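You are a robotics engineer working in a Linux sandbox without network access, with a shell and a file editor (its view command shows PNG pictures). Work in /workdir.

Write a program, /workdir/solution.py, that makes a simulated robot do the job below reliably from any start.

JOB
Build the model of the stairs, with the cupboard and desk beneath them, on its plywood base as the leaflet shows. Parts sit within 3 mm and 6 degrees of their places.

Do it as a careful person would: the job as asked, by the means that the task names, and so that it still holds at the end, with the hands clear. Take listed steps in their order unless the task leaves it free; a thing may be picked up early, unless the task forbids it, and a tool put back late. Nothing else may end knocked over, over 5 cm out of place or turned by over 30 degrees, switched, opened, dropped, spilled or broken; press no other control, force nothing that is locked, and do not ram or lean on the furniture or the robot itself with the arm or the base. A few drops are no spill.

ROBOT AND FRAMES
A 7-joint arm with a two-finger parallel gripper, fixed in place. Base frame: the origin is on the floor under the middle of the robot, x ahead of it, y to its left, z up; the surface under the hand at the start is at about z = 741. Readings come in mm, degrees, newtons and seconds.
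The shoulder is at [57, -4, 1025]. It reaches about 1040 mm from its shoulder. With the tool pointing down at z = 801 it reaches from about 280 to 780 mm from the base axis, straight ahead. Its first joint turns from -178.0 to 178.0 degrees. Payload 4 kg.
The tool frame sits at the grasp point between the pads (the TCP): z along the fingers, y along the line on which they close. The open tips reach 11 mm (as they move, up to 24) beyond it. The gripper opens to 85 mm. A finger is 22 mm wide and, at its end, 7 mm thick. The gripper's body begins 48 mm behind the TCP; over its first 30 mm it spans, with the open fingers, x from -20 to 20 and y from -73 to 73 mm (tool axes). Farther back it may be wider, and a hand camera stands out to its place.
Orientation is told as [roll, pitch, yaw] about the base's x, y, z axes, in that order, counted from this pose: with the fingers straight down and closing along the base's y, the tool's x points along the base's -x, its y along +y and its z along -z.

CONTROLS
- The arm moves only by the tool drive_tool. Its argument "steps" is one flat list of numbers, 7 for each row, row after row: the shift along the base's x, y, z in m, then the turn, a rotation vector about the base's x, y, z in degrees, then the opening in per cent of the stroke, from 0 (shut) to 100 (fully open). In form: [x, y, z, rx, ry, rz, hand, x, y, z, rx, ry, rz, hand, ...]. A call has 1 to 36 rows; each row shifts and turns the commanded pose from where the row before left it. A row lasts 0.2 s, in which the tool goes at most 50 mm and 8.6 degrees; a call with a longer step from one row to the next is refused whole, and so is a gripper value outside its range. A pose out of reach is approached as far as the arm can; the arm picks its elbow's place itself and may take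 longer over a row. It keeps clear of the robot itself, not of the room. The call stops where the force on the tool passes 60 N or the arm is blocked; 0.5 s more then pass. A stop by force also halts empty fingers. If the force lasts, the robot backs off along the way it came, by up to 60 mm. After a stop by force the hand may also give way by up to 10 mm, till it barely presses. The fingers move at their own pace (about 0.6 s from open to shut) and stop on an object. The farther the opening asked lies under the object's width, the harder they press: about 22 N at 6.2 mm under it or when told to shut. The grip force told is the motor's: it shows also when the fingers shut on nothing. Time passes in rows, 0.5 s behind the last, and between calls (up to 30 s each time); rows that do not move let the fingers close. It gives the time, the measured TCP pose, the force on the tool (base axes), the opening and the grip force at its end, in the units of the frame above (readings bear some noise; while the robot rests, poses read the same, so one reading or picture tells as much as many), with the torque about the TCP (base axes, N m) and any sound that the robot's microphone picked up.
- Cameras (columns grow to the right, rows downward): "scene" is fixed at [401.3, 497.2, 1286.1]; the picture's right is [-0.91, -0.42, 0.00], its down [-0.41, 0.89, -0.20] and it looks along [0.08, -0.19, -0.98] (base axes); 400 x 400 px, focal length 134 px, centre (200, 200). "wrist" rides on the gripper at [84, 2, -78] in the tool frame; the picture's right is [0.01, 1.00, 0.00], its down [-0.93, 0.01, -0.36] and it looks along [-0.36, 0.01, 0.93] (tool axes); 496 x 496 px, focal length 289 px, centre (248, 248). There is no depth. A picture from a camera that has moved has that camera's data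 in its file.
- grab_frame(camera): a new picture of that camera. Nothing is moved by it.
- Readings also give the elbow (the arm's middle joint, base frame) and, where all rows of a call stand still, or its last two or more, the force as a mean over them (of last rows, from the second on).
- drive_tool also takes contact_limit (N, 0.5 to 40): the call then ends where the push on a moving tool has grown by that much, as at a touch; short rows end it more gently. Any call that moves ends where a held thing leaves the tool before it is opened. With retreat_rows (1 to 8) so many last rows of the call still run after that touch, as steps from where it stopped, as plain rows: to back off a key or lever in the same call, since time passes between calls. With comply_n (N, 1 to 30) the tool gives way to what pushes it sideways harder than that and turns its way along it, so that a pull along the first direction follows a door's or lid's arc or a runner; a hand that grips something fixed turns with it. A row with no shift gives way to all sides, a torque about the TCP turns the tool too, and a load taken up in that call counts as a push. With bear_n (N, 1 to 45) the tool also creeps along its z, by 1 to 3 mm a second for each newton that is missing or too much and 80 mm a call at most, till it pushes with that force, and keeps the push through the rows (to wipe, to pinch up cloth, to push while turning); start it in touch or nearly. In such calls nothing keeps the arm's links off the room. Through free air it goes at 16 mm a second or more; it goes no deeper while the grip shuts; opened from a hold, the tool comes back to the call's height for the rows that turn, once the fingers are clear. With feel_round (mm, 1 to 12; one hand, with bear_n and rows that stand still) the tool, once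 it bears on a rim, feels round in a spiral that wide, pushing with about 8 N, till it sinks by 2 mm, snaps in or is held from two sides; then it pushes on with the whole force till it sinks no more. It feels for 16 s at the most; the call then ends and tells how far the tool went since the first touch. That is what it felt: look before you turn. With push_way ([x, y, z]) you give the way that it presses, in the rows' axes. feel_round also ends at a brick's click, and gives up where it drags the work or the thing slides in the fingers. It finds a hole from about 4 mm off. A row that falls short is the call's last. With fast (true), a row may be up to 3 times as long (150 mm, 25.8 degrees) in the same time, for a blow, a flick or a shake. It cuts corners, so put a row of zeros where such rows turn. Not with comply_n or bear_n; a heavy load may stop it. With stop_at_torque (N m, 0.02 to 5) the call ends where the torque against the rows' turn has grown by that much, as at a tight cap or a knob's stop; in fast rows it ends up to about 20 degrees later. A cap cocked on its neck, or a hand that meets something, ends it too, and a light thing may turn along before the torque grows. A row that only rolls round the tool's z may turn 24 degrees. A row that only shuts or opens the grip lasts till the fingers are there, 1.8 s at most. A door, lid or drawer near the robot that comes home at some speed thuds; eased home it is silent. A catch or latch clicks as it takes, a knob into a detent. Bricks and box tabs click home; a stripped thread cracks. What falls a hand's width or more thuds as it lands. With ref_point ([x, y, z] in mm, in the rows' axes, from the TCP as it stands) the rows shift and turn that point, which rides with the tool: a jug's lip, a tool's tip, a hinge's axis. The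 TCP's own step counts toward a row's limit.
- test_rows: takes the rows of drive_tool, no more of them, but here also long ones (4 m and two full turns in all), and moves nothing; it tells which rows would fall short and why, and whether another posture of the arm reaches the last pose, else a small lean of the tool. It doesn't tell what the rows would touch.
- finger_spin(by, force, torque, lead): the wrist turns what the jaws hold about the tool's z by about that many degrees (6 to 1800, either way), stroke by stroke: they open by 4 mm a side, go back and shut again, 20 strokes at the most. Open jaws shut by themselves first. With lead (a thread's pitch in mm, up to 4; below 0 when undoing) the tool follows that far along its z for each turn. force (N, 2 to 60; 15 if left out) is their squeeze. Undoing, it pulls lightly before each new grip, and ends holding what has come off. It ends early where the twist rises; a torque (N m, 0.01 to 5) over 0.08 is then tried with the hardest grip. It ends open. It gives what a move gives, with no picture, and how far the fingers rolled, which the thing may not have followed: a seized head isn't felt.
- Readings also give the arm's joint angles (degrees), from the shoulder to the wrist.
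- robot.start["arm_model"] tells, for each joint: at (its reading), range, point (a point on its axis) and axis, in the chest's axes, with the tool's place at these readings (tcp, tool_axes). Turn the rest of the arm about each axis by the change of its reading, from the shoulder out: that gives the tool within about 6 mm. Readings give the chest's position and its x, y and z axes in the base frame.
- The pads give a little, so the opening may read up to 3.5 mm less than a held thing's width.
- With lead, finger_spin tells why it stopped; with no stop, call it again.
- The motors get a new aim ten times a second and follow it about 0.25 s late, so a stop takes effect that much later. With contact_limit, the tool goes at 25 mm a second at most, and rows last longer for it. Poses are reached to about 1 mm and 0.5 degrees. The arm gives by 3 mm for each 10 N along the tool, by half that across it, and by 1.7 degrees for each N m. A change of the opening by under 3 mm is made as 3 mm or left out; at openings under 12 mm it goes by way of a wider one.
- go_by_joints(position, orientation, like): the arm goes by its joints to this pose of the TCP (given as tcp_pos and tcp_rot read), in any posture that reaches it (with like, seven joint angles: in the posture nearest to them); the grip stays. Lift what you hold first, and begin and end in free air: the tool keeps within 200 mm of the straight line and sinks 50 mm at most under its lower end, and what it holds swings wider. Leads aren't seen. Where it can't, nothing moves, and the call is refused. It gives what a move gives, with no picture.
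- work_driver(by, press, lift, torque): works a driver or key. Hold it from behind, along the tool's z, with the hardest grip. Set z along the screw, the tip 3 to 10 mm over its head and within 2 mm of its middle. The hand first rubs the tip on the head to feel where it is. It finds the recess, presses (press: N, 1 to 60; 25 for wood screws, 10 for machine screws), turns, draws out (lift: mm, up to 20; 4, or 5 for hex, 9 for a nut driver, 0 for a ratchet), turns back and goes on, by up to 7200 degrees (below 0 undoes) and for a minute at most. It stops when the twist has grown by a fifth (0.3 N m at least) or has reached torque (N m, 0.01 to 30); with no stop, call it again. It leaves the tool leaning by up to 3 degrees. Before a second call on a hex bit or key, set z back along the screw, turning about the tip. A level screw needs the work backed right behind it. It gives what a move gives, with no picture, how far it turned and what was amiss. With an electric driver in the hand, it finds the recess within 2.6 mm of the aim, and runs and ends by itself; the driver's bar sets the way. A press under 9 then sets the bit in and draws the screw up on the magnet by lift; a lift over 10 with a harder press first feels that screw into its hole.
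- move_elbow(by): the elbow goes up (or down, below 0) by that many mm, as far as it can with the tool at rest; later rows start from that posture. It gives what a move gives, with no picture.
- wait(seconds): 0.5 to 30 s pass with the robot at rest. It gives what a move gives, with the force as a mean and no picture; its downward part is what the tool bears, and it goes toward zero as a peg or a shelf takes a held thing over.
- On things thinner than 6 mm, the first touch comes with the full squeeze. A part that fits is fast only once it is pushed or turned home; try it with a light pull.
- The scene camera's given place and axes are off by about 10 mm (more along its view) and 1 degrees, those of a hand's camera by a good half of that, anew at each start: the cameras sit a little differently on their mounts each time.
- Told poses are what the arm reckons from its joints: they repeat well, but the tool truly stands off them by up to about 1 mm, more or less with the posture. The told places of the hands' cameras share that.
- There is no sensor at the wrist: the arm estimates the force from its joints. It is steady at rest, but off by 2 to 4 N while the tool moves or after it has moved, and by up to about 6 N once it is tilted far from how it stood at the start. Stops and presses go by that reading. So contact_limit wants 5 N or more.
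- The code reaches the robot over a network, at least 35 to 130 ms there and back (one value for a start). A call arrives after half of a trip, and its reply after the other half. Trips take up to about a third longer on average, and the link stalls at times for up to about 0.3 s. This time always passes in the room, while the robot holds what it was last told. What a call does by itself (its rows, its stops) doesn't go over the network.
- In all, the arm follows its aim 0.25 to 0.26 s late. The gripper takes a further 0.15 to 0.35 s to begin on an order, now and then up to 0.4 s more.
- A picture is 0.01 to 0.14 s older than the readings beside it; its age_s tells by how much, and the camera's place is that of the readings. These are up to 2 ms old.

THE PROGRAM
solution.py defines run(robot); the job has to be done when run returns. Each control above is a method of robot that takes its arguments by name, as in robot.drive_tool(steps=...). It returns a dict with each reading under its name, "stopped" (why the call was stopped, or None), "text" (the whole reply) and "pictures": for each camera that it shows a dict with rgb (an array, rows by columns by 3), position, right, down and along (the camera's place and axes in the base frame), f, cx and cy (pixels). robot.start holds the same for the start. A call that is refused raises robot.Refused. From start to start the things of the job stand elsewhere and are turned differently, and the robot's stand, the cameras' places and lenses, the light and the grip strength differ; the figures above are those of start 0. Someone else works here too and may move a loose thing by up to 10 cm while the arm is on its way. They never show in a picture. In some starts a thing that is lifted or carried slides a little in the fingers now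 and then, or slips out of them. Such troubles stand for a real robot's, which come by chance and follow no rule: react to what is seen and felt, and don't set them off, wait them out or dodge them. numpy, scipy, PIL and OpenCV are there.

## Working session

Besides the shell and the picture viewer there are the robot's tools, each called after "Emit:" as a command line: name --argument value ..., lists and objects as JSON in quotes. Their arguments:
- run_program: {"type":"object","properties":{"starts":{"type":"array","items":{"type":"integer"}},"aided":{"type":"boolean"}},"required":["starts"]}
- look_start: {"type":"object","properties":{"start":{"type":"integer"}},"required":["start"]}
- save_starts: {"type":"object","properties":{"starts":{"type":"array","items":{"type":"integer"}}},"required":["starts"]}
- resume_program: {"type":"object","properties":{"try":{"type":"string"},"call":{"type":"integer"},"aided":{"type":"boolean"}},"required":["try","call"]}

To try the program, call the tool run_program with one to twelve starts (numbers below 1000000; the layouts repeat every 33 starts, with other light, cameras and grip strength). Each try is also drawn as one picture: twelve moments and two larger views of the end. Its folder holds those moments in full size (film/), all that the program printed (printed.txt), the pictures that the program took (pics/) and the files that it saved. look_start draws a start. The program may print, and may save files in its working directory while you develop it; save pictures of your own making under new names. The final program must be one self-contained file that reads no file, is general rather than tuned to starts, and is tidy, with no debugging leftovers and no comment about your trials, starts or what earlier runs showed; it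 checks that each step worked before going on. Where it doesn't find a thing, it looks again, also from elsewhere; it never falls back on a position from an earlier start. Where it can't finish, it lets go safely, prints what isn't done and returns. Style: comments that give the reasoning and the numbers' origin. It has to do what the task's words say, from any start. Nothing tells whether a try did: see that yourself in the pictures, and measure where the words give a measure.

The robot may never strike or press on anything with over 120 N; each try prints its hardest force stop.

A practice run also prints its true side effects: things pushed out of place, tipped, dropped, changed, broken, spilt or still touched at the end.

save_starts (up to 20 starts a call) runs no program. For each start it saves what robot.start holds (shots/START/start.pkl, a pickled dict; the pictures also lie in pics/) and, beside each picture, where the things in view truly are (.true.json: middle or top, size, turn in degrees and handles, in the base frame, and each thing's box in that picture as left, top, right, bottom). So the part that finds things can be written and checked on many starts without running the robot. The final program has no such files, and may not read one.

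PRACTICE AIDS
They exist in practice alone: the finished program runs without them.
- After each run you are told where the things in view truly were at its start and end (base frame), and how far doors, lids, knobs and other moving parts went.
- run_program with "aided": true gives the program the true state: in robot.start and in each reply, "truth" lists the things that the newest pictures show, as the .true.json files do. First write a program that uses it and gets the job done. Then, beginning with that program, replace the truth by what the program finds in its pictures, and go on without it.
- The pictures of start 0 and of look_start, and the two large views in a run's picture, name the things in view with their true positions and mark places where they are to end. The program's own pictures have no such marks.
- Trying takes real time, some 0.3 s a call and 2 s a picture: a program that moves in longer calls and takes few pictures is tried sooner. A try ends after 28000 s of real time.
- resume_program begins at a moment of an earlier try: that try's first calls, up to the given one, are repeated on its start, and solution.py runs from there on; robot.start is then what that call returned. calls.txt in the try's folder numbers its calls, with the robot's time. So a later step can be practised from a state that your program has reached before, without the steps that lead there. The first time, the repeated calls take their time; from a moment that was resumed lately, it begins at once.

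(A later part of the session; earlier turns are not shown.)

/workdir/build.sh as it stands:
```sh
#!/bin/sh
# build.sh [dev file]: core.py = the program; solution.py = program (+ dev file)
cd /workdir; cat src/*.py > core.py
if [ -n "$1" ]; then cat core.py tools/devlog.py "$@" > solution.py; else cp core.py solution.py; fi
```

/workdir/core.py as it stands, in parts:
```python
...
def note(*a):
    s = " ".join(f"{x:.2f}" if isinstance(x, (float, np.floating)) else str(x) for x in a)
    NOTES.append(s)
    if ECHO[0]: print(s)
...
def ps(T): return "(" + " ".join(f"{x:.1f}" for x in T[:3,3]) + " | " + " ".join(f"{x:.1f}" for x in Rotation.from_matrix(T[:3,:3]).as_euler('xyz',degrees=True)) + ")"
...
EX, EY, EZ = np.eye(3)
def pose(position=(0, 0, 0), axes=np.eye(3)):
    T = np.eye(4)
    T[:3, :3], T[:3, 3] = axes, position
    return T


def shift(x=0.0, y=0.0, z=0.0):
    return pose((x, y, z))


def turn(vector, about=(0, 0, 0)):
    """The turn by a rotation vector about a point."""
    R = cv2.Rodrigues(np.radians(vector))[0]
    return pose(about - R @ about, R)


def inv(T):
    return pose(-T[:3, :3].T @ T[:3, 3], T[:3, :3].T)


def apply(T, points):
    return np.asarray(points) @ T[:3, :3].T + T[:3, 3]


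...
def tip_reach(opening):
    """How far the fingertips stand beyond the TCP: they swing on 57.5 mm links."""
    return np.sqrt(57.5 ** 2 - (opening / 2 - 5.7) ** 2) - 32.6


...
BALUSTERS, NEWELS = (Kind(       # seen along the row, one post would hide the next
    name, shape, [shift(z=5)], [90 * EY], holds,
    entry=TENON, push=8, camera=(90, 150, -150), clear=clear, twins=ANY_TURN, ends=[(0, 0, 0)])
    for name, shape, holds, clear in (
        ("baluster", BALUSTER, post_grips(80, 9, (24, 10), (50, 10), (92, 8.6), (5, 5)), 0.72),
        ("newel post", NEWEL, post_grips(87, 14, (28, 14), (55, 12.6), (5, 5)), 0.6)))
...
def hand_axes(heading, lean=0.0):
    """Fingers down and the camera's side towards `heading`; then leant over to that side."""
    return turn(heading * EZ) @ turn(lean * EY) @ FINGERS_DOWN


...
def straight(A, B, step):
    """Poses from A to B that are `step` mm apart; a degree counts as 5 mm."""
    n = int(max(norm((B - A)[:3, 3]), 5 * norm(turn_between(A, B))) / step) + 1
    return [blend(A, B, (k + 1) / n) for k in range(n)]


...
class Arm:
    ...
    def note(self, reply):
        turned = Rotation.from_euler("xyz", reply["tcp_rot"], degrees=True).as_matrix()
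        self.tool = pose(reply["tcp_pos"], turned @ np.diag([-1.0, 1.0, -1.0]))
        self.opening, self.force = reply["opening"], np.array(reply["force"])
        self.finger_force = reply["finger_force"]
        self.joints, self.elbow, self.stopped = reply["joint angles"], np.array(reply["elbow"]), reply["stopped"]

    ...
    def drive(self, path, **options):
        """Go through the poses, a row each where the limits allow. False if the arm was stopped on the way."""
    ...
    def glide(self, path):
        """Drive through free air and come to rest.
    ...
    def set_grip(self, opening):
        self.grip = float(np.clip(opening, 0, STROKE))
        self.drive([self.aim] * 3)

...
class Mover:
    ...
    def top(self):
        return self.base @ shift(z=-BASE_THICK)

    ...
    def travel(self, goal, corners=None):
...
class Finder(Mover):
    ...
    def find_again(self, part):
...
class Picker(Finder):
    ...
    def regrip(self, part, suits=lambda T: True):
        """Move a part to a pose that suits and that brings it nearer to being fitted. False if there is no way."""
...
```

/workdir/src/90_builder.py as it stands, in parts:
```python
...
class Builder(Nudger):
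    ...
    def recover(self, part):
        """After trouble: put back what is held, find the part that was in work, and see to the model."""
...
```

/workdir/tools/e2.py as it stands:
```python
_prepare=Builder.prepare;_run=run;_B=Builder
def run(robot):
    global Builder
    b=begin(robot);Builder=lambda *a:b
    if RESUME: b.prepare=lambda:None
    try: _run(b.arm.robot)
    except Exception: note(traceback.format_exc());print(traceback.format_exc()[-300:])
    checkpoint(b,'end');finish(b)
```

```bash
cd /workdir; cat src/50_arm.py; cat tools/e6.py tools/devlog.py src/05_dev.py tools/chk.py
```

```text
# ----------------------------------------------------------------------------
# The arm. Its lengths and joint ranges are those of robot.start["arm_model"].
# ----------------------------------------------------------------------------

SHOULDER = np.array([60.0, 0.0, 1025.0])
UPPER_ARM, FOREARM, HAND = 421.0, 314.4, 309.5
LONGEST, SHORTEST = 716.0, 275.0       # shoulder to wrist, with the elbow well off both its stops
STROKE = 85.0
FINGERS_DOWN = turn(180 * EX)


def hand_axes(heading, lean=0.0):
    """Fingers down and the camera's side towards `heading`; then leant over to that side."""
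    return turn(heading * EZ) @ turn(lean * EY) @ FINGERS_DOWN


def wrist_of(T):
    return apply(T, -HAND * EZ) - SHOULDER


def posture(T):
    """The joint angles, and the elbow's place, that give a pose with the elbow straight up."""
    wrist = wrist_of(T)
    d = np.clip(norm(wrist), UPPER_ARM - FOREARM + 1, UPPER_ARM + FOREARM - 1)
    at_shoulder, at_wrist = (np.degrees(np.arccos((a * a + d * d - b * b) / (2 * a * d)))
                             for a, b in ((UPPER_ARM, FOREARM), (FOREARM, UPPER_ARM)))
    j1, j2, j4 = bearing(wrist), angle_between(wrist, EZ) - at_shoulder, at_shoulder + at_wrist
    upper = turn(j1 * EZ) @ turn(j2 * EY)
    M = inv(upper @ turn(j4 * EY)) @ T
    joints = [j1, j2, 0.0, j4, -bearing(M[:2, 2]), angle_between(M[:3, 2], EZ), bearing(M[2, :2])]
    return joints, SHOULDER + UPPER_ARM * upper[:3, 2]


def slack(T):
    """How far a pose lies inside the arm's reach, in mm or degrees; below 0 it is outside."""
    wrist = wrist_of(T)
    reach = min(LONGEST - norm(wrist), norm(wrist) - SHORTEST, norm(wrist[:2]) - 170)
    if reach < 0:
        return reach
    j5, j6, j7 = posture(T)[0][4:]
    return min(reach, 150 - abs(j5), 113 - j6, j6 - 15, 172 - abs(j7))


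def within_reach(T):
    """The pose, drawn in or pushed out at its height till the wrist can be there."""
    wrist = wrist_of(T)
    near, far = (np.sqrt(max(d ** 2 - wrist[2] ** 2, 170 ** 2)) for d in (SHORTEST, LONGEST))
    return shift(*(unit(wrist[:2]) * np.clip(norm(wrist[:2]), near, far) - wrist[:2])) @ T


def blend(A, B, share):
    return pose(A[:3, 3] + share * (B - A)[:3, 3], (turn(share * turn_between(A, B)) @ A)[:3, :3])


def straight(A, B, step):
    """Poses from A to B that are `step` mm apart; a degree counts as 5 mm."""
    n = int(max(norm((B - A)[:3, 3]), 5 * norm(turn_between(A, B))) / step) + 1
    return [blend(A, B, (k + 1) / n) for k in range(n)]


def swing(A, B, step):
    """Like straight, but round the shoulder, and never turning the hand through its last joint's stop."""
    def split(T):
        out = T[:3, 3] - SHOULDER
        radial = turn(-bearing(out) * EZ) @ T
        tilt = turn_onto(-EZ, radial[:3, 2])
        j7 = posture(T)[0][6]
        return np.r_[norm(out[:2]), out[2], bearing(out), j7 + wrap(bearing((turn(-tilt) @ radial)[:2, 0]) - j7), tilt]

    def join(q):
        return pose(SHOULDER) @ turn(q[2] * EZ) @ shift(q[0], 0, q[1]) @ turn(q[4:]) @ hand_axes(q[3])
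    a, b = split(A), split(B)
    d = b - a
    length = max(norm([d[0], d[1], np.radians(d[2]) * max(a[0], b[0])]), 5 * (abs(d[2] + d[3]) + norm(d[4:])))
    n = int(length / step) + 1
    return [within_reach(join(a + d * (k + 1) / n)) for k in range(n)]


class Arm:
    """The robot's controls. Rows are steps from the commanded pose, which is tracked here as `aim`."""

    def __init__(self, robot):
        self.robot, self.mount, self.strength, self.blocked = robot, np.eye(4), None, False
        self.note(robot.start)
        self.aim, self.grip = self.tool, min(self.opening, STROKE)
        view = View(self.picture("wrist"))
        self.camera, self.field = inv(self.tool) @ view.told, (view.middle[1] - 8) / view.f

    def note(self, reply):
        turned = Rotation.from_euler("xyz", reply["tcp_rot"], degrees=True).as_matrix()
        self.tool = pose(reply["tcp_pos"], turned @ np.diag([-1.0, 1.0, -1.0]))
        self.opening, self.force = reply["opening"], np.array(reply["force"])
        self.finger_force = reply["finger_force"]
        self.joints, self.elbow, self.stopped = reply["joint angles"], np.array(reply["elbow"]), reply["stopped"]

    def picture(self, camera):
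        return self.robot.grab_frame(camera=camera)["pictures"][camera]

    def view(self):
        view = View(self.picture("wrist"), self.mount, opening=self.opening)
        self.tool = view.tool = view.told @ inv(self.camera)    # the camera's axes are told with more digits
        return view

    def shows(self, points):
        """Which points between the pads' planes, in the tool frame, are in the picture and not behind the fingers."""
        _, down, along = apply(inv(self.camera @ self.mount), points).T
        return (abs(down) < self.field * along) & (points[:, 0] > -30)

    def drive(self, path, **options):
        """Go through the poses, a row each where the limits allow. False if the arm was stopped on the way."""
        rows = []
        for goal in path:
            for T in straight(self.aim, goal, 42):
                rows.append([*(T - self.aim)[:3, 3] / 1000, *turn_between(self.aim, T), 100 * self.grip / STROKE])
                self.aim = T
        for first in range(0, len(rows), 36):
            self.note(self.robot.drive_tool(steps=np.ravel(rows[first:first + 36]).tolist(), **options))
            if self.stopped:
                self.aim = self.tool
                return False
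        return True

    def glide(self, path):
        """Drive through free air and come to rest.

        There the tool lands within some tenths of a millimetre of its aim, which keeps the tracking true.
        """
        arrived = self.drive(path + path[-1:])
        lost = norm((self.tool - self.aim)[:3, 3]) > 2.5 or norm(turn_between(self.aim, self.tool)) > 1.2
        self.blocked = lost and norm(self.force) > 12          # more than the force reading is ever off by
        if not self.blocked:
            self.aim = blend(self.aim, self.tool, 1.0 if lost else 0.3)
        return arrived and not lost

    def unfold(self):
        """Go high over the bench and into the posture that the reach tests reckon with.

        The arm may start in another, and its wrist may turn over when the hand has been in line with the forearm.
        """
        self.glide(swing(self.aim, shift(z=max(SHOULDER[2] + 70 - self.aim[2, 3], 0)) @ self.aim, 40))
        azimuth = bearing(self.tool[:3, 3] - SHOULDER)
        for height, radius, aside in itertools.product((70, 150), (400, 480), (0, -30, 30, -60, 60)):
            T = pose(SHOULDER) @ turn((azimuth + aside) * EZ) @ shift(radius, 0, height) @ hand_axes(0)
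            with contextlib.suppress(self.robot.Refused):
                self.note(self.robot.go_by_joints(position=T[:3, 3].tolist(), like=list(map(float, posture(T)[0])),
                                                  orientation=[0.0, 0.0, float(wrap(azimuth + aside + 180))]))
                self.aim = self.tool
                return

        self.grip = float(np.clip(opening, 0, STROKE))
        self.drive([self.aim] * 3)

    def try_strength(self):
        """The motor's full force shows when the fingers shut on nothing."""
        self.set_grip(0)
        self.drive([self.aim])
        self.strength = self.finger_force

    def pinch(self, width):
        """Close on a part with about 28 N: from a harder grip it would shoot away if it slipped.

        The force grows from nothing at 2 mm under the width to the full strength at 6.2 mm.
        """
        self.set_grip(width - 2 - 4.2 * min(28 / self.strength, 1.5))
        self.drive([self.aim])


# forced drops (practice of the recovery only); a part that cannot be recovered is skipped with its dependants
P_DROP=0.4
_carry=Builder.carry;_drive=Arm.drive;_measure=Builder.measure_held
def carry(self,T):
    p=self.held
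    if not hasattr(self.arm,'rng'): self.arm.rng=np.random.default_rng(int(abs(self.base[0,3])*1000))
    self.arm.armed=not hasattr(p,'tested') and self.arm.rng.random()<P_DROP;p.tested=True
    try: _carry(self,T)
    finally: self.arm.armed=False
def drive(self,path,**o):
    if not(getattr(self,'armed',False) and len(path)>7): return _drive(self,path,**o)
    self.armed=False;rows=[]
    for goal in path:
        for T in straight(self.aim,goal,42):
            rows.append([*(T-self.aim)[:3,3]/1000,*turn_between(self.aim,T),100*self.grip/STROKE]);self.aim=T
    k=int(self.rng.random()**1.3*min(len(rows)-2,32));note('FORCED row',k,'of',len(rows));rows=rows[:k+3]
    for r in rows[k:]: r[6]=min(100,100*(self.opening+12)/STROKE)
    self.note(self.robot.drive_tool(steps=np.ravel(rows).tolist()));self.aim=self.tool;self.grip=self.opening;self.stopped='left the tool'
    return False
Builder.carry=carry;Arm.drive=drive
def build(self):
    turns,trouble,skip=collections.Counter(),None,set()
    for part in iter(lambda: next((p for p in self.parts if not p.fitted and p not in skip and all(m.fitted for m in p.mates)),None),None):
        turns[part]+=1
        if turns[part]==1: self.tries.clear();checkpoint(self,str(self.parts.index(part)))
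        elif turns[part]>11: skip.add(part);note('TROUBLE G A V E');trouble=None;continue
        try:
            if trouble is None or isinstance(trouble,Replan): self.work_on(part)
            else: self.recover(part);checkpoint(self,f"{self.parts.index(part)}r{turns[part]}")
            trouble=None
            if all(p.fitted for p in self.parts): checkpoint(self,"19");self.review()
        except Trouble as error:
            note("TROUBLE",error);checkpoint(self,f"{self.parts.index(part)}t{turns[part]}");trouble=error
            turns[part]+=11*isinstance(error,Stuck)
Builder.build=build


# ---- DEV ----
import pickle, time, traceback, os, base64
np.set_printoptions(precision=2,suppress=True,linewidth=200)
LOG=[];CHECK={};RESUME=None
class Spy:
    def __init__(s,r): s.r=r; s.n=0; s.start=r.start; s.Refused=r.Refused; s.last=r.start; s.truth=None
    def __getattr__(s,k):
        f=getattr(s.r,k)
        def g(**kw):
            s.n+=1
            try: o=f(**kw)
            except s.r.Refused as e: note('REFUSED',k,e); s.n-=1; raise
            if o.get('truth') is not None: s.truth=o['truth']
            if k!='grab_frame':
                s.last=o
                extra=[l for l in o['text'].split('\n') if l.split(':')[0] not in('t','tcp_pos','tcp_rot','force','torque','opening','finger_force','joint angles','elbow','chest position','chest axes') and not l.startswith(('joints allow','stops so far')) and 'as much as was asked' not in l and 'mean' not in l[:30] and l.strip()]
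                if extra or k!='drive_tool': note(f'  [{s.n}]',k,' / '.join(extra)[:300].replace('out of reach, approached as far as the arm can:','OOR'),[int(x) for x in o['joint angles']])
            return o
        return g
_view=Arm.view
def _logged(self):
    v=_view(self); v.id=len(LOG); v.truth=self.robot.truth
    LOG.append(dict(jpg=cv2.imencode('.jpg',v.rgb,[1,93,cv2.IMWRITE_JPEG_SAMPLING_FACTOR,cv2.IMWRITE_JPEG_SAMPLING_FACTOR_444])[1],f=v.f,told=v.told,tool=v.tool,opening=v.opening,call=self.robot.n,truth=self.robot.truth))
    return v
Arm.view=_logged
def checkpoint(b,name):
    a=b.arm;CHECK[name]=dict(call=a.robot.n,aim=a.aim,grip=a.grip,strength=a.strength,camera=a.camera,mount=a.mount.copy(),parts=[(p.pose,p.fitted) for p in b.parts],held=b.parts.index(b.held) if b.held else None,
        own={k:(tuple(v) if isinstance(v,Grip) else v) for k,v in vars(b).items() if k not in('arm','parts','held','unknown','handled','tries','prepare')})
    note('== checkpoint',name,'call',a.robot.n,'t',a.robot.last['t'],'real',int(time.time()-T0))
def begin(robot):
    global T0;T0=time.time()
    robot=Spy(robot)
    if not RESUME: return Builder(robot,leaflet_steps())
    c=pickle.loads(base64.b64decode(RESUME));robot.n=c['call'];robot.start=robot.wait(seconds=.5)
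    b=Builder(robot,leaflet_steps());restore(b,c);return b
def restore(b,c):
    a=b.arm;a.aim,a.grip,a.camera,a.mount=c['aim'],c['grip'],c['camera'],c['mount'];vars(b).update(c['own']);a.strength=c.get('strength',50)
    for p,(T,f) in zip(b.parts,c['parts']): p.pose,p.fitted=T,f
    b.held=None if c['held'] is None else b.parts[c['held']];b.unknown=[]
def finish(b):
    open('notes.txt','w').write('\n'.join(NOTES)+'\n')
    pickle.dump(dict(log=LOG,base=b.base,mount=b.arm.mount,marks=MARKS,check=CHECK),open('log.pkl','wb'))
NOTES = []
def note(*a):
    s = " ".join(f"{x:.2f}" if isinstance(x, (float, np.floating)) else str(x) for x in a)
    NOTES.append(s)
    if ECHO[0]: print(s)
ECHO = [False]
import warnings; warnings.showwarning = lambda m, c, f, l, *a: NOTES.append(f"WARNING {m} {f[-20:]} {l}")
def ps(T): return "(" + " ".join(f"{x:.1f}" for x in T[:3,3]) + " | " + " ".join(f"{x:.1f}" for x in Rotation.from_matrix(T[:3,:3]).as_euler('xyz',degrees=True)) + ")"
MARKS = []
def mark(view, shape, T):
    MARKS.append((getattr(view, "id", -1), next(k for k, v in globals().items() if v is shape), T))
def against(view, part, T):
    c = apply(T, part.shape.centre)
    near = [t for t in getattr(view, "truth", None) or [] if t["name"].split()[-1] in part.kind.name or part.kind.name in t["name"]]
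    if not near: return ""
    t = min(near, key=lambda t: norm(t["centre"] - c))
    return f"TRUE {np.round(t['centre'] - c, 1)} foot {t['foot_top_z'][0] - apply(T, part.shape.corners)[:, 2].min():.1f} tilt {t.get('tilt')}"
def checkpoint(*a): pass
# chk.py RUN : true end state (aided logs) against the leaflet's places; each part's last listing after it was let go
from dev import *
import glob
for d in sorted(sum((glob.glob(f'/workdir/runs/{a}*') for a in sys.argv[1:]),[])):
    if not os.path.exists(d+'/log.pkl'): continue
    D=pickle.load(open(d+'/log.pkl','rb'));base=D['base'];offs=[]
    for k,p in enumerate(leaflet_steps()):
        c=apply(base@p.place,p.shape.centre);t=None
        since=D['check'].get(str(k+1),D['check']['end'])['call']
        for l in [l for l in D['log'] if l['call']>=since][::-1]:
            near=[t for t in l['truth'] or [] if p.kind.name in t['name'] and norm(t['centre']-c)<25]
            if near: t=near[0];break
        offs.append((f'{p.kind.name[-6:]}{k}',None,0,0) if t is None else (f'{p.kind.name[-6:]}{k}',t['centre']-c,min(t['tilt'],180-t['tilt']),abs((t['yaw']-bearing(base[:2,0])+90)%180-90)*p.shape.flat_sided))
    seen=[o for o in offs if o[1] is not None]
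    if not seen: continue
    m=np.median([o[1] for o in seen],0)
    print(d[14:],'worst',*max((round(float(norm(o[1]-m)),1),o[0]) for o in seen),'tilt',*max((o[2],o[0]) for o in offs),'turn',*max((round(float(o[3]),1),o[0]) for o in offs),'unlisted',*[o[0] for o in offs if o[1] is None][:4])
```

```bash
cd /workdir; sed -n 278,345p src/60_bench.py; grep -n -E "TROUBLE|hunt|slide|slid" runs/038*55*/notes.txt | tail -20
```

```text
                  ((drops, turns), (asides, turns[2:-2]), ([inv(drops[1])] + drops[:2], cants))]
        if self.held.kind is RAILS:       # it is seen edge on, so a shift and a turn together can look like neither
            rounds = [drops + turns]
        for slides in rounds:
            # Edges behind the part bear out many a pose by chance, so a slide has to be seen clearly.
            found = max([found] + [tried(slide, found.pose) for slide in slides],
                        key=lambda f: f.support - 0.03 * np.sqrt(slid(f)))
        note(" held", view.id, found.support, int(found.count), ps(inv(pads) @ found.pose @ inv(before)), view.opening, against(view, self.held, found.pose))
        mark(view, self.held.shape, found.pose)
        if found.support < 0.85 * self.least_support(self.held):
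            raise Trouble(f"the {self.held.kind.name} has turned in the fingers")
        self.in_hand = inv(view.tool) @ found.pose
        if slid(found) > 2:
            self.gripped = self.in_hand
        return view

    def lift_clear(self):
        """A part that has slid or turned in the fingers may still be in its rack. Lift it till it is seen free."""
        arm, room = self.arm, self.room()
        for _ in range(4):
            points = apply(arm.tool @ self.in_hand, self.held.shape.cloud)
            if min(room.gap(points), room.height(points)) > min(4, room.gap(points + 30 * EZ) - 1):
                break
            note(" HIGHER", room.gap(points), room.height(points))
            arm.glide(straight(arm.aim, shift(z=12) @ arm.aim, 6))
            self.measure_held()

    def raise_elbow(self):
        """The elbow swings aside near a joint's stop and stays there; the reach tests want it up."""
        arm = self.arm
        sunk = posture(arm.tool)[1][2] - arm.elbow[2]
        if sunk > 25 and slack(arm.tool) > 20:
            with contextlib.suppress(arm.robot.Refused):
                arm.note(arm.robot.move_elbow(by=float(sunk)))

    def look_at(self, point, distance, heading, slant=21.0, target=None):
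        """A picture of a point, from as near to the wanted viewpoint as reach and room allow.

        The camera stands on the `heading` side and looks down `slant` off the vertical (21 with the fingers
        straight down). Viewpoints from which the `target` part is hidden are passed over.
        """
        if self.arm.joints[5] < 0 or abs(self.arm.joints[4]) > 110:      # the wrist has turned over, or is about to
            self.rise()
            self.arm.unfold()
        room, cloud = self.room(), np.vstack([self.load(), finger_cloud(STROKE)])
        blockers, camera = self.things([target]), self.arm.camera @ self.arm.mount
        sights = np.array([point]) if target is None else apply(target.pose, target.shape.skin[::5])
        choices = itertools.product(range(-180, 180, 20), (0, -10, -21, -35, -50, 12), (0, 30, 70, 120, 190))
        cost = {c: abs(c[0]) / 40 + abs(c[1]) / 12 + c[2] / 40 for c in choices}
        best = (np.inf, None)
        for choice in sorted(cost, key=cost.get):
            if cost[choice] >= best[0]:
                break
            T = hand_axes(heading + choice[0], slant + choice[1] - 21)
            T = pose(point - apply(T @ camera, (distance + choice[2]) * EZ)) @ T
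            if slack(T) > 2 and abs(posture(T)[0][4]) < 100 and room.hand_gap(T, cloud) > 13:
                hidden = np.mean(~in_sight(sights, (T @ camera)[:3, 3], blockers))
                if cost[choice] + 8 * hidden < best[0]:
                    corners = self.route(T)
                    best = (cost[choice] + 8 * hidden, corners) if corners else best
        if best[1] is None:
            raise Trouble("the camera cannot be brought there")
        self.travel(best[1][-1], best[1])
        if self.arm.grip < STROKE:        # open fingers hide least
            self.arm.set_grip(STROKE)
        return self.arm.view()


252:TROUBLE the baluster slid in the fingers
254:PRINT Trouble: the baluster slid in the fingers.
256: hunt [97, 98, 99] 0.71 (408.7 -179.2 5.5 | 0.1 -0.1 160.5)
258: hunt [100, 101, 102] 0.74 (408.8 -179.7 5.6 | -0.0 0.2 55.1)
292:TROUBLE the baluster slipped out of the fingers
296: hunt [114, 115, 116] 0.82 (117.3 -69.4 6.0 | 91.0 -50.2 -91.4)
298: hunt [117, 118, 119] 0.77 (117.0 -69.5 5.7 | 91.4 -61.1 -92.0)
324:TROUBLE the baluster slipped out of the fingers
328: hunt [128, 129, 130] 0.85 (275.6 -105.7 15.9 | 90.4 -23.2 -119.2)
331: hunt [131, 132, 133] 0.88 (275.8 -105.7 15.7 | -90.5 -7.2 61.1)
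384:TROUBLE the baluster lies where the hand cannot take it
389: hunt [150, 151, 152] 0.75 (117.0 -69.3 5.3 | -91.2 -65.7 90.3)
391: hunt [153, 154, 155] 0.80 (117.4 -69.3 5.9 | -91.3 -56.3 90.4)
409:TROUBLE the baluster lies where the hand cannot take it
413: hunt [160, 161, 162] 0.78 (117.3 -69.4 5.3 | 90.9 -61.9 -91.4)
415: hunt [163, 164, 165] 0.78 (117.4 -69.4 5.7 | 104.1 86.9 -76.7)
433:TROUBLE the baluster lies where the hand cannot take it
437: hunt [170, 171, 172] 0.76 (117.2 -69.5 5.8 | 91.8 -61.9 -92.2)
439: hunt [173, 174, 175] 0.79 (117.3 -69.4 6.1 | -92.1 62.2 87.5)
457:TROUBLE the baluster lies where the hand cannot take it
```

```bash
cd /workdir; cat > tools/e10.py <<'E'
# stages posts lying against the base's front edge (practice of the recovery only)
def prepare(self):
    _prepare(self);arm=self.arm;rng=np.random.default_rng(int(abs(self.base[0,3])*1000))
    kinds=[BALUSTERS,NEWELS] if rng.random()<.5 else [NEWELS,BALUSTERS]
    for kind,x in zip(kinds,(rng.uniform(-110,-62),rng.uniform(62,110))):
        p=[q for q in self.parts if q.kind is kind][0];face=kind.faces[0]
        def stops(part):
            for y in (-100,-92,-108):
                for yaw in (0,180,15,-15,165,195):
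                    T=turn(yaw*EZ)@face;T=self.top@shift(x,y)@pose(-apply(T,kind.shape.centre)*(1,1,0))@T
                    yield T,T
        self.stopovers=stops
        try:
            for p in [q for q in self.parts if q.kind is kind]:
                ok=self.regrip(p)
                if ok: break
            note('STAGED lay',ok)
            if ok:
                self.find_again(p);c=apply(inv(self.top)@p.pose,p.shape.balance)
                arm.set_grip(50)
                at=lambda y,z:self.top@shift(c[0],y,z+tip_reach(50))@hand_axes(-90)
                self.travel(at(max(c[1]-24,-127),45));arm.drive(straight(arm.aim,at(max(c[1]-24,-127),2.5),3),contact_limit=6)
                arm.drive(straight(arm.aim,at(-64-11-(10 if kind is BALUSTERS else 13.5),2.5),2),contact_limit=6)
                arm.glide([self.top@shift(y=-4)@inv(self.top)@arm.aim]);arm.glide([shift(z=50)@arm.aim]);self.find_again(p)
                note('STAGED',ps(inv(self.top)@p.pose))
        except Trouble as e:
            note('STAGED trouble',e);del self.stopovers;self.recover(p);continue
        del self.stopovers
Builder.prepare=prepare
E
./build.sh tools/e2.py tools/e9.py tools/e10.py; python3 -c "import solution"
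```

```text
(no output)
```

Emit:
run_program --starts '[55,26,1,2,3,4]' --aided true

```text
start 55: the program ran to its end; ended at 1656 s after 756 calls; force stops 0; side effects: none; picture: runs/039_start55/film.png
truly, at the start (base frame, mm): model cupboard middle [622.0, 331.0, 774.0], turned 80.0 degrees; model desk leg middle [351.0, 87.0, 773.0], turned -87.0 degrees; model desk well middle [515.0, 259.0, 753.0], turned -14.0 degrees; model desk lid middle [355.0, 261.0, 760.0], turned -108.0 degrees; wall string middle [511.0, 108.0, 831.0], turned -7.0 degrees; open string middle [517.0, 163.0, 828.0], turned -7.0 degrees; stair tread middle [392.0, -344.0, 759.0], turned -4.0 degrees; stair tread middle [359.0, -470.0, 759.0], turned -5.0 degrees; stair tread middle [456.0, -337.0, 759.0], turned -7.0 degrees; stair tread middle [426.0, -461.0, 759.0], turned 1.0 degrees; baluster middle [302.0, -285.0, 799.0], turned -97.0 degrees; stair tread middle [546.0, -342.0, 759.0], turned -17.0 degrees; stair tread middle [646.0, -459.0, 749.0], turned 10.0 degrees; newel post middle [286.0, -412.0, 805.0], turned -97.0 degrees; handrail middle [345.0, -75.0, 764.0], turned -120.0 degrees; stair model leaflet middle [752.0, -157.0, 879.0], turned -93.0 degrees
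truly, at the end (base frame, mm): model cupboard middle [505.0, -102.0, 793.0], turned -97.0 degrees; model desk leg middle [494.0, -195.0, 784.0], turned -97.0 degrees; model desk lid middle [496.0, -160.0, 814.0], turned -97.0 degrees; wall string middle [544.0, -112.0, 838.0], turned -97.0 degrees; open string middle [465.0, -103.0, 835.0], turned -97.0 degrees; stair tread middle [507.0, -86.0, 839.0], turned -97.0 degrees; newel post middle [477.0, -1.0, 827.0], turned 21.0 degrees; stair tread middle [502.0, -126.0, 865.0], turned -97.0 degrees; baluster middle [463.0, -121.0, 899.0], turned -52.0 degrees; stair tread middle [517.0, -6.0, 787.0], turned -97.0 degrees; baluster middle [467.0, -81.0, 873.0], turned -52.0 degrees; stair tread middle [498.0, -165.0, 891.0], turned -97.0 degrees; baluster middle [472.0, -41.0, 847.0], turned -52.0 degrees; stair tread middle [512.0, -46.0, 813.0], turned -97.0 degrees; baluster middle [458.0, -160.0, 925.0], turned -44.0 degrees; stair tread middle [493.0, -205.0, 917.0], turned -97.0 degrees
All parts are seen in their places.

start 26: the program ran to its end; ended at 3979 s after 1510 calls; force stops 0; side effects: none; picture: runs/039_start26/film.png
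truly, at the start (base frame, mm): model cupboard middle [49.0, 836.0, 770.0], turned -98.0 degrees; model desk leg middle [121.0, 478.0, 769.0], turned 4.0 degrees; model desk well middle [13.0, 731.0, 749.0], turned -53.0 degrees; model desk lid middle [-34.0, 614.0, 755.0], turned -46.0 degrees; wall string middle [175.0, 630.0, 826.0], turned 44.0 degrees; open string middle [137.0, 669.0, 824.0], turned 44.0 degrees; stair tread middle [431.0, 261.0, 755.0], turned 45.0 degrees; newel post middle [413.0, 159.0, 800.0], turned -46.0 degrees; stair tread middle [528.0, 175.0, 755.0], turned 45.0 degrees; baluster middle [469.0, 101.0, 794.0], turned -46.0 degrees; stair tread middle [495.0, 306.0, 755.0], turned 29.0 degrees; baluster middle [383.0, 189.0, 794.0], turned -46.0 degrees; stair tread middle [599.0, 221.0, 755.0], turned 57.0 degrees; baluster middle [351.0, 221.0, 794.0], turned -46.0 degrees; stair tread middle [554.0, 377.0, 755.0], turned 34.0 degrees; baluster middle [441.0, 130.0, 794.0], turned -46.0 degrees
truly, at the end (base frame, mm): model cupboard middle [336.0, 495.0, 788.0], turned -46.0 degrees; model desk leg middle [401.0, 427.0, 779.0], turned -46.0 degrees; model desk well middle [377.0, 452.0, 807.0], turned -46.0 degrees; model desk lid middle [375.0, 450.0, 809.0], turned -46.0 degrees; wall string middle [368.0, 518.0, 833.0], turned -46.0 degrees; open string middle [311.0, 462.0, 831.0], turned -46.0 degrees; stair tread middle [324.0, 506.0, 835.0], turned -46.0 degrees; newel post middle [483.0, 352.0, 756.0], turned -125.0 degrees; stair tread middle [268.0, 563.0, 783.0], turned -45.0 degrees; baluster middle [352.0, 421.0, 920.0], turned 123.0 degrees; stair tread middle [297.0, 535.0, 809.0], turned -45.0 degrees; baluster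 middle [268.0, 507.0, 842.0], turned -30.0 degrees; stair tread middle [380.0, 449.0, 887.0], turned -45.0 degrees; baluster middle [324.0, 449.0, 894.0], turned -45.0 degrees; stair tread middle [352.0, 478.0, 861.0], turned -45.0 degrees; baluster middle [296.0, 478.0, 868.0], turned -24.0 degrees
Stopped: the newel post could not be fitted.
Not done; still to be fitted: newel post, handrail.

start 1: the program ran to its end; ended at 1436 s after 698 calls; force stops 0; side effects: none; picture: runs/039_start1/film.png
truly, at the start (base frame, mm): model cupboard middle [798.0, 181.0, 760.0], turned -21.0 degrees; model desk leg middle [441.0, 30.0, 759.0], turned -127.0 degrees; model desk well middle [459.0, 264.0, 739.0], turned -28.0 degrees; model desk lid middle [658.0, 191.0, 735.0], turned -4.0 degrees; wall string middle [533.0, 141.0, 817.0], turned -4.0 degrees; open string middle [529.0, 86.0, 814.0], turned -4.0 degrees; stair tread middle [409.0, -347.0, 745.0], turned -21.0 degrees; newel post middle [339.0, -316.0, 790.0], turned -94.0 degrees; stair tread middle [405.0, -484.0, 745.0], turned -12.0 degrees; baluster middle [333.0, -403.0, 784.0], turned -94.0 degrees; stair tread middle [493.0, -351.0, 745.0], turned 0.0 degrees; baluster middle [330.0, -443.0, 784.0], turned -94.0 degrees; stair tread middle [492.0, -474.0, 745.0], turned 14.0 degrees; baluster middle [327.0, -483.0, 784.0], turned -94.0 degrees; stair tread middle [563.0, -372.0, 745.0], turned 0.0 degrees; baluster middle [324.0, -523.0, 784.0], turned -94.0 degrees
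truly, at the end (base frame, mm): model cupboard middle [534.0, -123.0, 778.0], turned -94.0 degrees; model desk leg middle [527.0, -217.0, 769.0], turned -94.0 degrees; model desk lid middle [527.0, -183.0, 799.0], turned -95.0 degrees; wall string middle [573.0, -132.0, 824.0], turned -94.0 degrees; open string middle [493.0, -127.0, 821.0], turned -94.0 degrees; stair tread middle [535.0, -108.0, 825.0], turned -94.0 degrees; newel post middle [501.0, -25.0, 812.0], turned 11.0 degrees; stair tread middle [541.0, -28.0, 773.0], turned -94.0 degrees; baluster middle [489.0, -185.0, 910.0], turned -35.0 degrees; stair tread middle [529.0, -187.0, 877.0], turned -94.0 degrees; baluster middle [492.0, -145.0, 884.0], turned -34.0 degrees; stair tread middle [532.0, -147.0, 851.0], turned -94.0 degrees; baluster middle [495.0, -105.0, 858.0], turned -42.0 degrees; stair tread middle [538.0, -68.0, 799.0], turned -94.0 degrees; baluster middle [498.0, -65.0, 832.0], turned -34.0 degrees; stair tread middle [526.0, -227.0, 903.0], turned -94.0 degrees
All parts are seen in their places.

start 2: the program ran to its end; ended at 2593 s after 1031 calls; force stops 0; side effects: none; picture: runs/039_start2/film.png
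truly, at the start (base frame, mm): model cupboard middle [169.0, 835.0, 773.0], turned -179.0 degrees; model desk leg middle [50.0, 506.0, 772.0], turned -44.0 degrees; model desk well middle [-55.0, 774.0, 752.0], turned 22.0 degrees; model desk lid middle [-78.0, 602.0, 758.0], turned -38.0 degrees; wall string middle [115.0, 655.0, 830.0], turned -126.0 degrees; open string middle [72.0, 665.0, 824.0], turned -122.0 degrees; stair tread middle [423.0, 329.0, 758.0], turned 35.0 degrees; newel post middle [494.0, 184.0, 804.0], turned -36.0 degrees; stair tread middle [557.0, 242.0, 758.0], turned 68.0 degrees; baluster middle [429.0, 231.0, 798.0], turned -36.0 degrees; stair tread middle [501.0, 402.0, 758.0], turned 42.0 degrees; baluster middle [461.0, 207.0, 798.0], turned -36.0 degrees; stair tread middle [590.0, 325.0, 758.0], turned 47.0 degrees; baluster middle [358.0, 282.0, 798.0], turned -36.0 degrees; stair tread middle [527.0, 473.0, 758.0], turned 60.0 degrees; baluster middle [526.0, 160.0, 798.0], turned -36.0 degrees
truly, at the end (base frame, mm): model cupboard middle [296.0, 549.0, 791.0], turned -36.0 degrees; model desk leg middle [373.0, 494.0, 782.0], turned -36.0 degrees; model desk well middle [344.0, 514.0, 810.0], turned -35.0 degrees; model desk lid middle [343.0, 512.0, 812.0], turned -35.0 degrees; wall string middle [325.0, 578.0, 837.0], turned -36.0 degrees; open string middle [278.0, 513.0, 834.0], turned -36.0 degrees; stair tread middle [219.0, 606.0, 786.0], turned -36.0 degrees; newel post middle [196.0, 573.0, 826.0], turned 55.0 degrees; stair tread middle [316.0, 535.0, 864.0], turned -36.0 degrees; baluster middle [260.0, 526.0, 872.0], turned -11.0 degrees; stair tread middle [251.0, 582.0, 812.0], turned -36.0 degrees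; baluster middle [293.0, 502.0, 898.0], turned 26.0 degrees; stair tread middle [283.0, 558.0, 838.0], turned -36.0 degrees; baluster middle [228.0, 549.0, 846.0], turned -21.0 degrees; stair tread middle [349.0, 511.0, 890.0], turned -36.0 degrees; baluster middle [326.0, 479.0, 924.0], turned 5.0 degrees
All parts are seen in their places.

start 3: the program ran to its end; ended at 2237 s after 913 calls; force stops 0; side effects: none; picture: runs/039_start3/film.png
truly, at the start (base frame, mm): model cupboard middle [437.0, 553.0, 770.0], turned -31.0 degrees; model desk leg middle [178.0, 468.0, 769.0], turned -25.0 degrees; model desk well middle [122.0, 734.0, 749.0], turned 67.0 degrees; model desk lid middle [362.0, 793.0, 745.0], turned -112.0 degrees; wall string middle [210.0, 623.0, 827.0], turned 40.0 degrees; open string middle [269.0, 584.0, 823.0], turned 34.0 degrees; stair tread middle [487.0, 211.0, 755.0], turned 51.0 degrees; newel post middle [473.0, 62.0, 801.0], turned -50.0 degrees; stair tread middle [562.0, 82.0, 755.0], turned 45.0 degrees; baluster middle [447.0, 93.0, 795.0], turned -50.0 degrees; stair tread middle [552.0, 249.0, 755.0], turned 35.0 degrees; baluster middle [420.0, 125.0, 795.0], turned -50.0 degrees; stair tread middle [631.0, 134.0, 755.0], turned 38.0 degrees; baluster middle [391.0, 160.0, 795.0], turned -50.0 degrees; stair tread middle [605.0, 295.0, 755.0], turned 33.0 degrees; baluster middle [525.0, 1.0, 795.0], turned -50.0 degrees
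truly, at the end (base frame, mm): model cupboard middle [396.0, 434.0, 788.0], turned -50.0 degrees; model desk leg middle [456.0, 362.0, 779.0], turned -50.0 degrees; model desk well middle [434.0, 389.0, 807.0], turned 130.0 degrees; model desk lid middle [431.0, 387.0, 809.0], turned -50.0 degrees; wall string middle [430.0, 455.0, 834.0], turned -50.0 degrees; open string middle [369.0, 404.0, 831.0], turned -50.0 degrees; stair tread middle [462.0, 355.0, 913.0], turned -50.0 degrees; newel post middle [432.0, 329.0, 953.0], turned 21.0 degrees; stair tread middle [385.0, 446.0, 835.0], turned -50.0 degrees; baluster middle [329.0, 451.0, 843.0], turned -20.0 degrees; stair tread middle [334.0, 507.0, 783.0], turned -50.0 degrees; baluster middle [354.0, 420.0, 869.0], turned -32.0 degrees; stair tread middle [411.0, 416.0, 861.0], turned -50.0 degrees; baluster middle [406.0, 359.0, 921.0], turned -78.0 degrees; stair tread middle [360.0, 477.0, 809.0], turned -50.0 degrees; baluster middle [380.0, 390.0, 895.0], turned 4.0 degrees
All parts are seen in their places.

start 4: the program ran to its end; ended at 2612 s after 1042 calls; force stops 0; side effects: none; picture: runs/039_start4/film.png
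truly, at the start (base frame, mm): model cupboard middle [791.0, 471.0, 765.0], turned 68.0 degrees; model desk leg middle [354.0, 260.0, 764.0], turned -79.0 degrees; model desk well middle [619.0, 439.0, 744.0], turned -101.0 degrees; model desk lid middle [367.0, 447.0, 750.0], turned -127.0 degrees; wall string middle [538.0, 292.0, 822.0], turned 2.0 degrees; open string middle [536.0, 347.0, 819.0], turned 2.0 degrees; stair tread middle [475.0, -95.0, 746.0], turned 4.0 degrees; newel post middle [389.0, -127.0, 796.0], turned -88.0 degrees; stair tread middle [494.0, -306.0, 750.0], turned 2.0 degrees; baluster middle [391.0, -215.0, 790.0], turned -88.0 degrees; stair tread middle [556.0, -141.0, 750.0], turned -1.0 degrees; baluster middle [392.0, -255.0, 790.0], turned -88.0 degrees; stair tread middle [575.0, -296.0, 750.0], turned 10.0 degrees; baluster middle [390.0, -173.0, 790.0], turned -88.0 degrees; stair tread middle [638.0, -137.0, 750.0], turned 19.0 degrees; baluster middle [395.0, -335.0, 790.0], turned -88.0 degrees
truly, at the end (base frame, mm): model cupboard middle [564.0, 84.0, 784.0], turned -88.0 degrees; model desk leg middle [566.0, -10.0, 775.0], turned -88.0 degrees; model desk well middle [565.0, 25.0, 803.0], turned -88.0 degrees; model desk lid middle [563.0, 25.0, 805.0], turned -89.0 degrees; wall string middle [604.0, 79.0, 829.0], turned -88.0 degrees; open string middle [524.0, 77.0, 826.0], turned -89.0 degrees; stair tread middle [563.0, 100.0, 830.0], turned 91.0 degrees; newel post middle [521.0, 178.0, 818.0], turned -15.0 degrees; stair tread middle [562.0, 140.0, 804.0], turned -88.0 degrees; baluster middle [525.0, 19.0, 916.0], turned -174.0 degrees; stair tread middle [561.0, 180.0, 778.0], turned -88.0 degrees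; baluster middle [523.0, 99.0, 864.0], turned -43.0 degrees; stair tread middle [565.0, 19.0, 882.0], turned -89.0 degrees; baluster middle [524.0, 58.0, 890.0], turned -43.0 degrees; stair tread middle [566.0, -20.0, 908.0], turned -88.0 degrees; baluster middle [522.0, 138.0, 838.0], turned -43.0 degrees
All parts are seen in their places.
```

```bash
cd /workdir; for s in 55 26 1 2 3 4; do echo "=== $s"; grep -E "STAGED \(|STAGED (lay|trouble)|^slide| slid |WARNING|Traceback|SET BACK" runs/039_start$s/notes.txt | grep -v PRINT | cut -c1-210; done; cd tools; python3 chk.py 039
```

```text
=== 55
WARNING Gimbal lock detected. Setting third angle to zero since it is not possible to uniquely determine all angles. solution.py 2713
STAGED trouble STAGED put back
STAGED lay True
STAGED (50.3 -71.3 7.6 | 90.6 82.4 90.8)
 SET BACK (-0.3 -0.4 0.2 | -0.0 0.1 0.1)
TROUBLE the desk leg slid in the fingers
 SET BACK (-0.0 0.0 -0.8 | 0.0 0.1 0.1)
TROUBLE the baluster slid in the fingers
slide True DRAG13 (6, 0) 6 (50.3 -71.3 7.6 | 90.6 82.4 90.8) (80.3 -71.2 6.9 | 90.0 75.0 90.2) (105.5 -74.1 41.5 | -180.0 30.0 -89.8)
 slid -1.22 [-3.   6.3  8.2] (1.4 1.2 1.0 | -0.4 -0.0 0.3) None
=== 26
WARNING Gimbal lock detected. Setting third angle to zero since it is not possible to uniquely determine all angles. solution.py 2713
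STAGED lay True
STAGED (-132.7 -69.0 5.2 | 98.7 85.8 98.1)
STAGED lay True
STAGED (129.9 -71.0 7.1 | -83.9 88.9 96.2)
 SET BACK (-0.5 0.3 0.2 | 0.1 -0.0 -0.2)
TROUBLE the desk leg slid in the fingers
 SET BACK (-0.5 -0.2 -0.5 | 0.2 -0.0 0.0)
TROUBLE the open string slid in the fingers
 SET BACK (0.2 -0.3 -0.4 | 0.0 -0.1 0.1)
TROUBLE the baluster slid in the fingers
WARNING Gimbal lock detected. Setting third angle to zero since it is not possible to uniquely determine all angles. solution.py 2532
slide True DRAG13 (5, 0) 3 (-132.7 -69.0 5.2 | 98.7 85.8 98.1) (-132.9 -84.0 5.0 | 0.6 90.0 0.0) (-74.6 -78.6 37.2 | -144.0 -0.0 -30.6)
 slid -0.59 [-2.8  1.4 -0.4] (0.3 2.2 2.3 | -0.0 0.2 -0.2) None
slide True DRAG13 (3, 0) 9 (-132.7 -71.0 5.2 | -98.7 86.0 -98.7) (-177.7 -71.0 5.0 | 0.0 90.0 0.0) (-82.3 -80.9 35.4 | -180.0 45.0 -90.0)
 slid 0.19 [-2.  -6.   2.7] (2.1 -1.0 0.0 | 0.1 -0.0 -0.0) None
slide False DRAG13 (5, 0) 3 (-139.9 -68.3 4.8 | -92.5 86.6 -94.3) (-140.4 -83.3 5.0 | 1.8 90.0 0.0) (-87.3 -81.4 37.3 | -144.0 -0.0 -61.8)
 slid -0.68 [-1.8  1.8 -0.4] (-0.2 2.4 2.5 | 0.2 -0.4 0.0) None
slide True DRAG13 (3, 0) 9 (-140.3 -72.2 5.7 | -97.3 85.2 -97.9) (-185.3 -71.7 5.0 | 0.6 90.0 0.0) (-102.1 -80.3 38.0 | 135.0 0.0 179.4)
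 slid -2.18 [-1.9  0.8  1. ] (0.8 -3.9 2.2 | 0.0 -0.2 0.0) None
WARNING Gimbal lock detected. Setting third angle to zero since it is not possible to uniquely determine all angles. solution.py 2107
WARNING Gimbal lock detected. Setting third angle to zero since it is not possible to uniquely determine all angles. solution.py 2551
slide True DRAG13 (5, 0) 6 (129.9 -71.0 7.1 | -83.9 88.9 96.2) (129.9 -101.0 6.9 | 180.0 90.0 0.0) (74.0 -76.9 42.3 | -144.7 30.0 -65.2)
 slid -0.79 [-1.3  2.3  1.2] (1.4 1.3 2.3 | 0.3 -0.3 -0.1) None
slide True DRAG13 (7, 0) 13 (130.1 -73.5 7.1 | -88.4 86.2 91.8) (195.1 -73.3 6.9 | 179.9 90.0 0.0) (80.0 -75.6 44.2 | 144.7 -30.0 -170.1)
 slid -2.84 [-4.2 -0.7  3.9] (-0.1 -4.4 2.3 | 0.0 0.6 0.3) None
=== 1
WARNING Gimbal lock detected. Setting third angle to zero since it is not possible to uniquely determine all angles. solution.py 2713
STAGED trouble there is no room for the hand where it has to go
STAGED trouble STAGED put back
 SET BACK (0.1 0.4 -0.8 | -0.0 0.0 0.2)
TROUBLE the baluster slid in the fingers
=== 2
WARNING Gimbal lock detected. Setting third angle to zero since it is not possible to uniquely determine all angles. solution.py 2713
STAGED lay True
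STAGED (-145.5 -71.4 7.1 | 88.1 83.9 88.5)
STAGED lay True
STAGED (46.6 -69.6 5.5 | 114.9 88.3 114.4)
 SET BACK (0.5 -0.4 -0.3 | -0.0 -0.1 -0.1)
TROUBLE the open string slid in the fingers
 SET BACK (-0.2 0.1 -0.2 | -0.1 0.1 0.1)
TROUBLE the baluster slid in the fingers
WARNING Gimbal lock detected. Setting third angle to zero since it is not possible to uniquely determine all angles. solution.py 2532
slide True DRAG13 (5, 0) 6 (46.6 -69.6 5.5 | 114.9 88.3 114.4) (46.3 -99.6 5.0 | 0.5 90.0 0.0) (88.9 -78.9 37.4 | -144.0 0.0 29.5)
 slid -1.12 [ 0.6 -3.3 -1.9] (0.5 2.0 2.3 | 0.2 -0.2 -0.1) None
slide True DRAG13 (5, 0) 6 (46.7 -73.2 5.2 | -103.5 89.0 -103.5) (46.7 -103.2 5.0 | 0.0 90.0 0.0) (94.4 -80.3 37.6 | -144.0 0.0 45.0)
 slid -1.29 [ 2.2 -2.4 -1. ] (-0.6 2.7 2.2 | -0.0 0.2 -0.2) None
slide True DRAG13 (7, 0) 9 (46.3 -81.5 5.9 | -94.6 83.9 -92.9) (91.3 -80.3 5.0 | -1.7 90.0 0.0) (109.0 -79.7 39.3 | -150.0 0.0 91.7)
 slid -2.98 [-1.4 -0.8  1.8] (-1.1 1.9 4.6 | 0.1 0.1 -0.1) None
slide True DRAG13 (5, 0) 6 (-145.5 -71.4 7.1 | 88.1 83.9 88.5) (-145.2 -101.4 6.9 | -0.4 90.0 0.0) (-81.6 -81.4 39.8 | -135.0 0.0 -14.6)
 slid -1.60 [2.2 0.4 0.8] (-0.1 1.5 2.3 | 0.3 0.1 -0.3) None
slide True DRAG13 (3, 0) 6 (-145.6 -77.5 6.6 | 85.2 84.7 85.2) (-175.6 -77.5 6.9 | 0.0 90.0 0.0) (-96.7 -77.6 42.8 | -150.0 -0.0 -90.0)
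 slid -3.52 [ 0.9 -2.1  0.2] (-0.2 2.1 4.0 | -0.1 0.3 -0.1) None
WARNING Gimbal lock detected. Setting third angle to zero since it is not possible to uniquely determine all angles. solution.py 2107
WARNING Gimbal lock detected. Setting third angle to zero since it is not possible to uniquely determine all angles. solution.py 2551
=== 3
WARNING Gimbal lock detected. Setting third angle to zero since it is not possible to uniquely determine all angles. solution.py 2713
STAGED lay True
STAGED (-116.7 -69.1 4.7 | -93.5 87.9 -93.3)
STAGED lay True
STAGED (125.9 -70.9 7.2 | 90.9 88.4 -89.3)
 SET BACK (-0.1 -0.1 -0.2 | 0.1 -0.2 -0.1)
TROUBLE the baluster slid in the fingers
WARNING Gimbal lock detected. Setting third angle to zero since it is not possible to uniquely determine all angles. solution.py 2532
slide True DRAG13 (5, 0) 4 (-116.7 -69.1 4.7 | -93.5 87.9 -93.3) (-116.6 -89.1 5.0 | -0.2 90.0 0.0) (-63.6 -80.5 37.2 | -144.0 -0.0 -59.8)
 slid -1.07 [ 0.4  1.1 -1.9] (-0.0 1.9 2.7 | -0.2 -0.0 -0.4) None
slide True DRAG13 (3, 0) 13 (-116.7 -73.0 4.9 | -103.2 87.4 -102.7) (-181.7 -73.6 5.0 | -0.5 90.0 0.0) (-66.3 -80.3 37.3 | -135.0 -0.0 0.5)
 slid -4.27 [ 1.1 -1.7  2. ] (-0.5 4.3 3.9 | 0.1 -0.1 0.0) None
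WARNING Gimbal lock detected. Setting third angle to zero since it is not possible to uniquely determine all angles. solution.py 2107
WARNING Gimbal lock detected. Setting third angle to zero since it is not possible to uniquely determine all angles. solution.py 2551
slide True DRAG13 (5, 0) 4 (125.9 -70.9 7.2 | 90.9 88.4 -89.3) (125.9 -90.9 6.9 | -179.9 90.0 0.0) (78.6 -79.7 40.5 | -144.0 -0.0 -30.1)
 slid -1.40 [ 1.6  0.7 -1. ] (-1.0 2.3 3.1 | 0.0 -0.3 -0.2) None
slide True DRAG13 (7, 0) 13 (126.0 -77.9 6.5 | -90.6 86.8 89.2) (191.0 -78.2 6.9 | -179.7 90.0 0.0) (75.9 -79.7 43.5 | 144.7 -30.0 -170.5)
 slid -2.68 [ 1.1 -0.3  2.7] (-1.9 -2.4 3.6 | 0.2 0.1 0.4) None
=== 4
WARNING Gimbal lock detected. Setting third angle to zero since it is not possible to uniquely determine all angles. solution.py 2713
STAGED lay True
STAGED (-123.3 -71.1 6.4 | -84.2 84.2 -84.1)
STAGED lay True
STAGED (123.0 -69.0 5.3 | -97.6 84.6 82.4)
WARNING Gimbal lock detected. Setting third angle to zero since it is not possible to uniquely determine all angles. solution.py 2532
slide True push (7, 0) 6 (-414.6 198.3 22.5 | -167.3 -89.7 -41.7) (-385.4 250.7 22.0 | 151.0 -90.0 0.0) (-414.8 122.6 28.9 | 170.9 -17.9 152.4)
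 slid 0.02 [-0.3  0.6 -1.2] (-0.0 0.7 0.6 | -0.1 -0.1 -0.2) None
 SET BACK (0.2 -0.2 -0.1 | -0.2 -0.0 -0.1)
TROUBLE the baluster slid in the fingers
 SET BACK (0.2 -0.1 -0.4 | -0.0 -0.1 -0.2)
TROUBLE the baluster slid in the fingers
slide True DRAG13 (4, 0) 4 (123.0 -69.0 5.3 | -97.6 84.6 82.4) (123.0 -88.9 5.0 | 179.9 90.0 0.0) (70.0 -80.5 37.2 | -144.0 0.0 60.1)
 slid -0.94 [-0.4  1.  -2.3] (-0.6 2.1 2.6 | -0.1 -0.1 -0.3) None
slide True DRAG13 (6, 0) 9 (122.7 -71.7 5.2 | -96.2 84.7 83.7) (167.7 -71.7 5.0 | -179.9 90.0 0.0) (89.5 -73.7 40.1 | 144.7 -30.0 -170.4)
 slid -1.72 [-1.8  1.7  1. ] (8.7 -4.4 7.9 | 0.1 0.7 -0.1) stopped in row 10: the force on the tool changed by as much as was asked; the commanded pose now lies on the row's line, as far along as the tool got
slide True DRAG13 (4, 0) 9 (136.4 -76.9 5.5 | 103.8 87.6 -76.2) (136.3 -121.9 5.0 | -179.9 90.0 0.0) (87.9 -80.4 37.6 | 144.0 -0.0 -120.1)
 slid -1.43 [ 0.9  1.4 -1.6] (-30.9 12.7 14.1 | -0.3 -0.4 -0.1) stopped in row 8: the force on the tool changed by as much as was asked; the commanded pose now lies on the row's line, as far along as the tool g
WARNING Gimbal lock detected. Setting third angle to zero since it is not possible to uniquely determine all angles. solution.py 2107
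WARNING Gimbal lock detected. Setting third angle to zero since it is not possible to uniquely determine all angles. solution.py 2551
slide True DRAG13 (4, 0) 6 (-123.3 -71.1 6.4 | -84.2 84.2 -84.1) (-123.3 -101.1 6.9 | -0.1 90.0 0.0) (-61.3 -76.9 40.4 | -152.0 0.0 -44.9)
 slid -0.85 [ 0.4  1.1 -0.4] (0.4 1.1 3.3 | -0.2 -0.0 -0.0) None
slide True DRAG13 (2, 0) 13 (-122.8 -78.5 6.1 | -83.4 88.5 -83.3) (-187.8 -78.7 6.9 | -0.1 90.0 0.0) (-64.1 -78.0 43.7 | -157.8 20.7 -85.8)
 slid -2.14 [-0.5  1.1  2.1] (1.1 1.4 3.3 | -0.0 -0.0 -0.1) None
039_start1 worst 1.0 sk leg1 tilt 0 tread9 turn 0.8 sk lid3 unlisted ndrail18
039_start2 worst 1.1 luster15 tilt 0 tread9 turn 0.9 tread11 unlisted
039_start26 worst 1.1 string4 tilt 0 tread9 turn 0.6 tread9 unlisted tread11 l post16 l post17 ndrail18
039_start3 worst 1.0 luster13 tilt 0 tread9 turn 0.0 tread9 unlisted
039_start4 worst 1.3 sk lid3 tilt 0 tread9 turn 0.5 tread9 unlisted
039_start55 worst 1.2 sk lid3 tilt 0 tread9 turn 0.0 tread9 unlisted ndrail18
```

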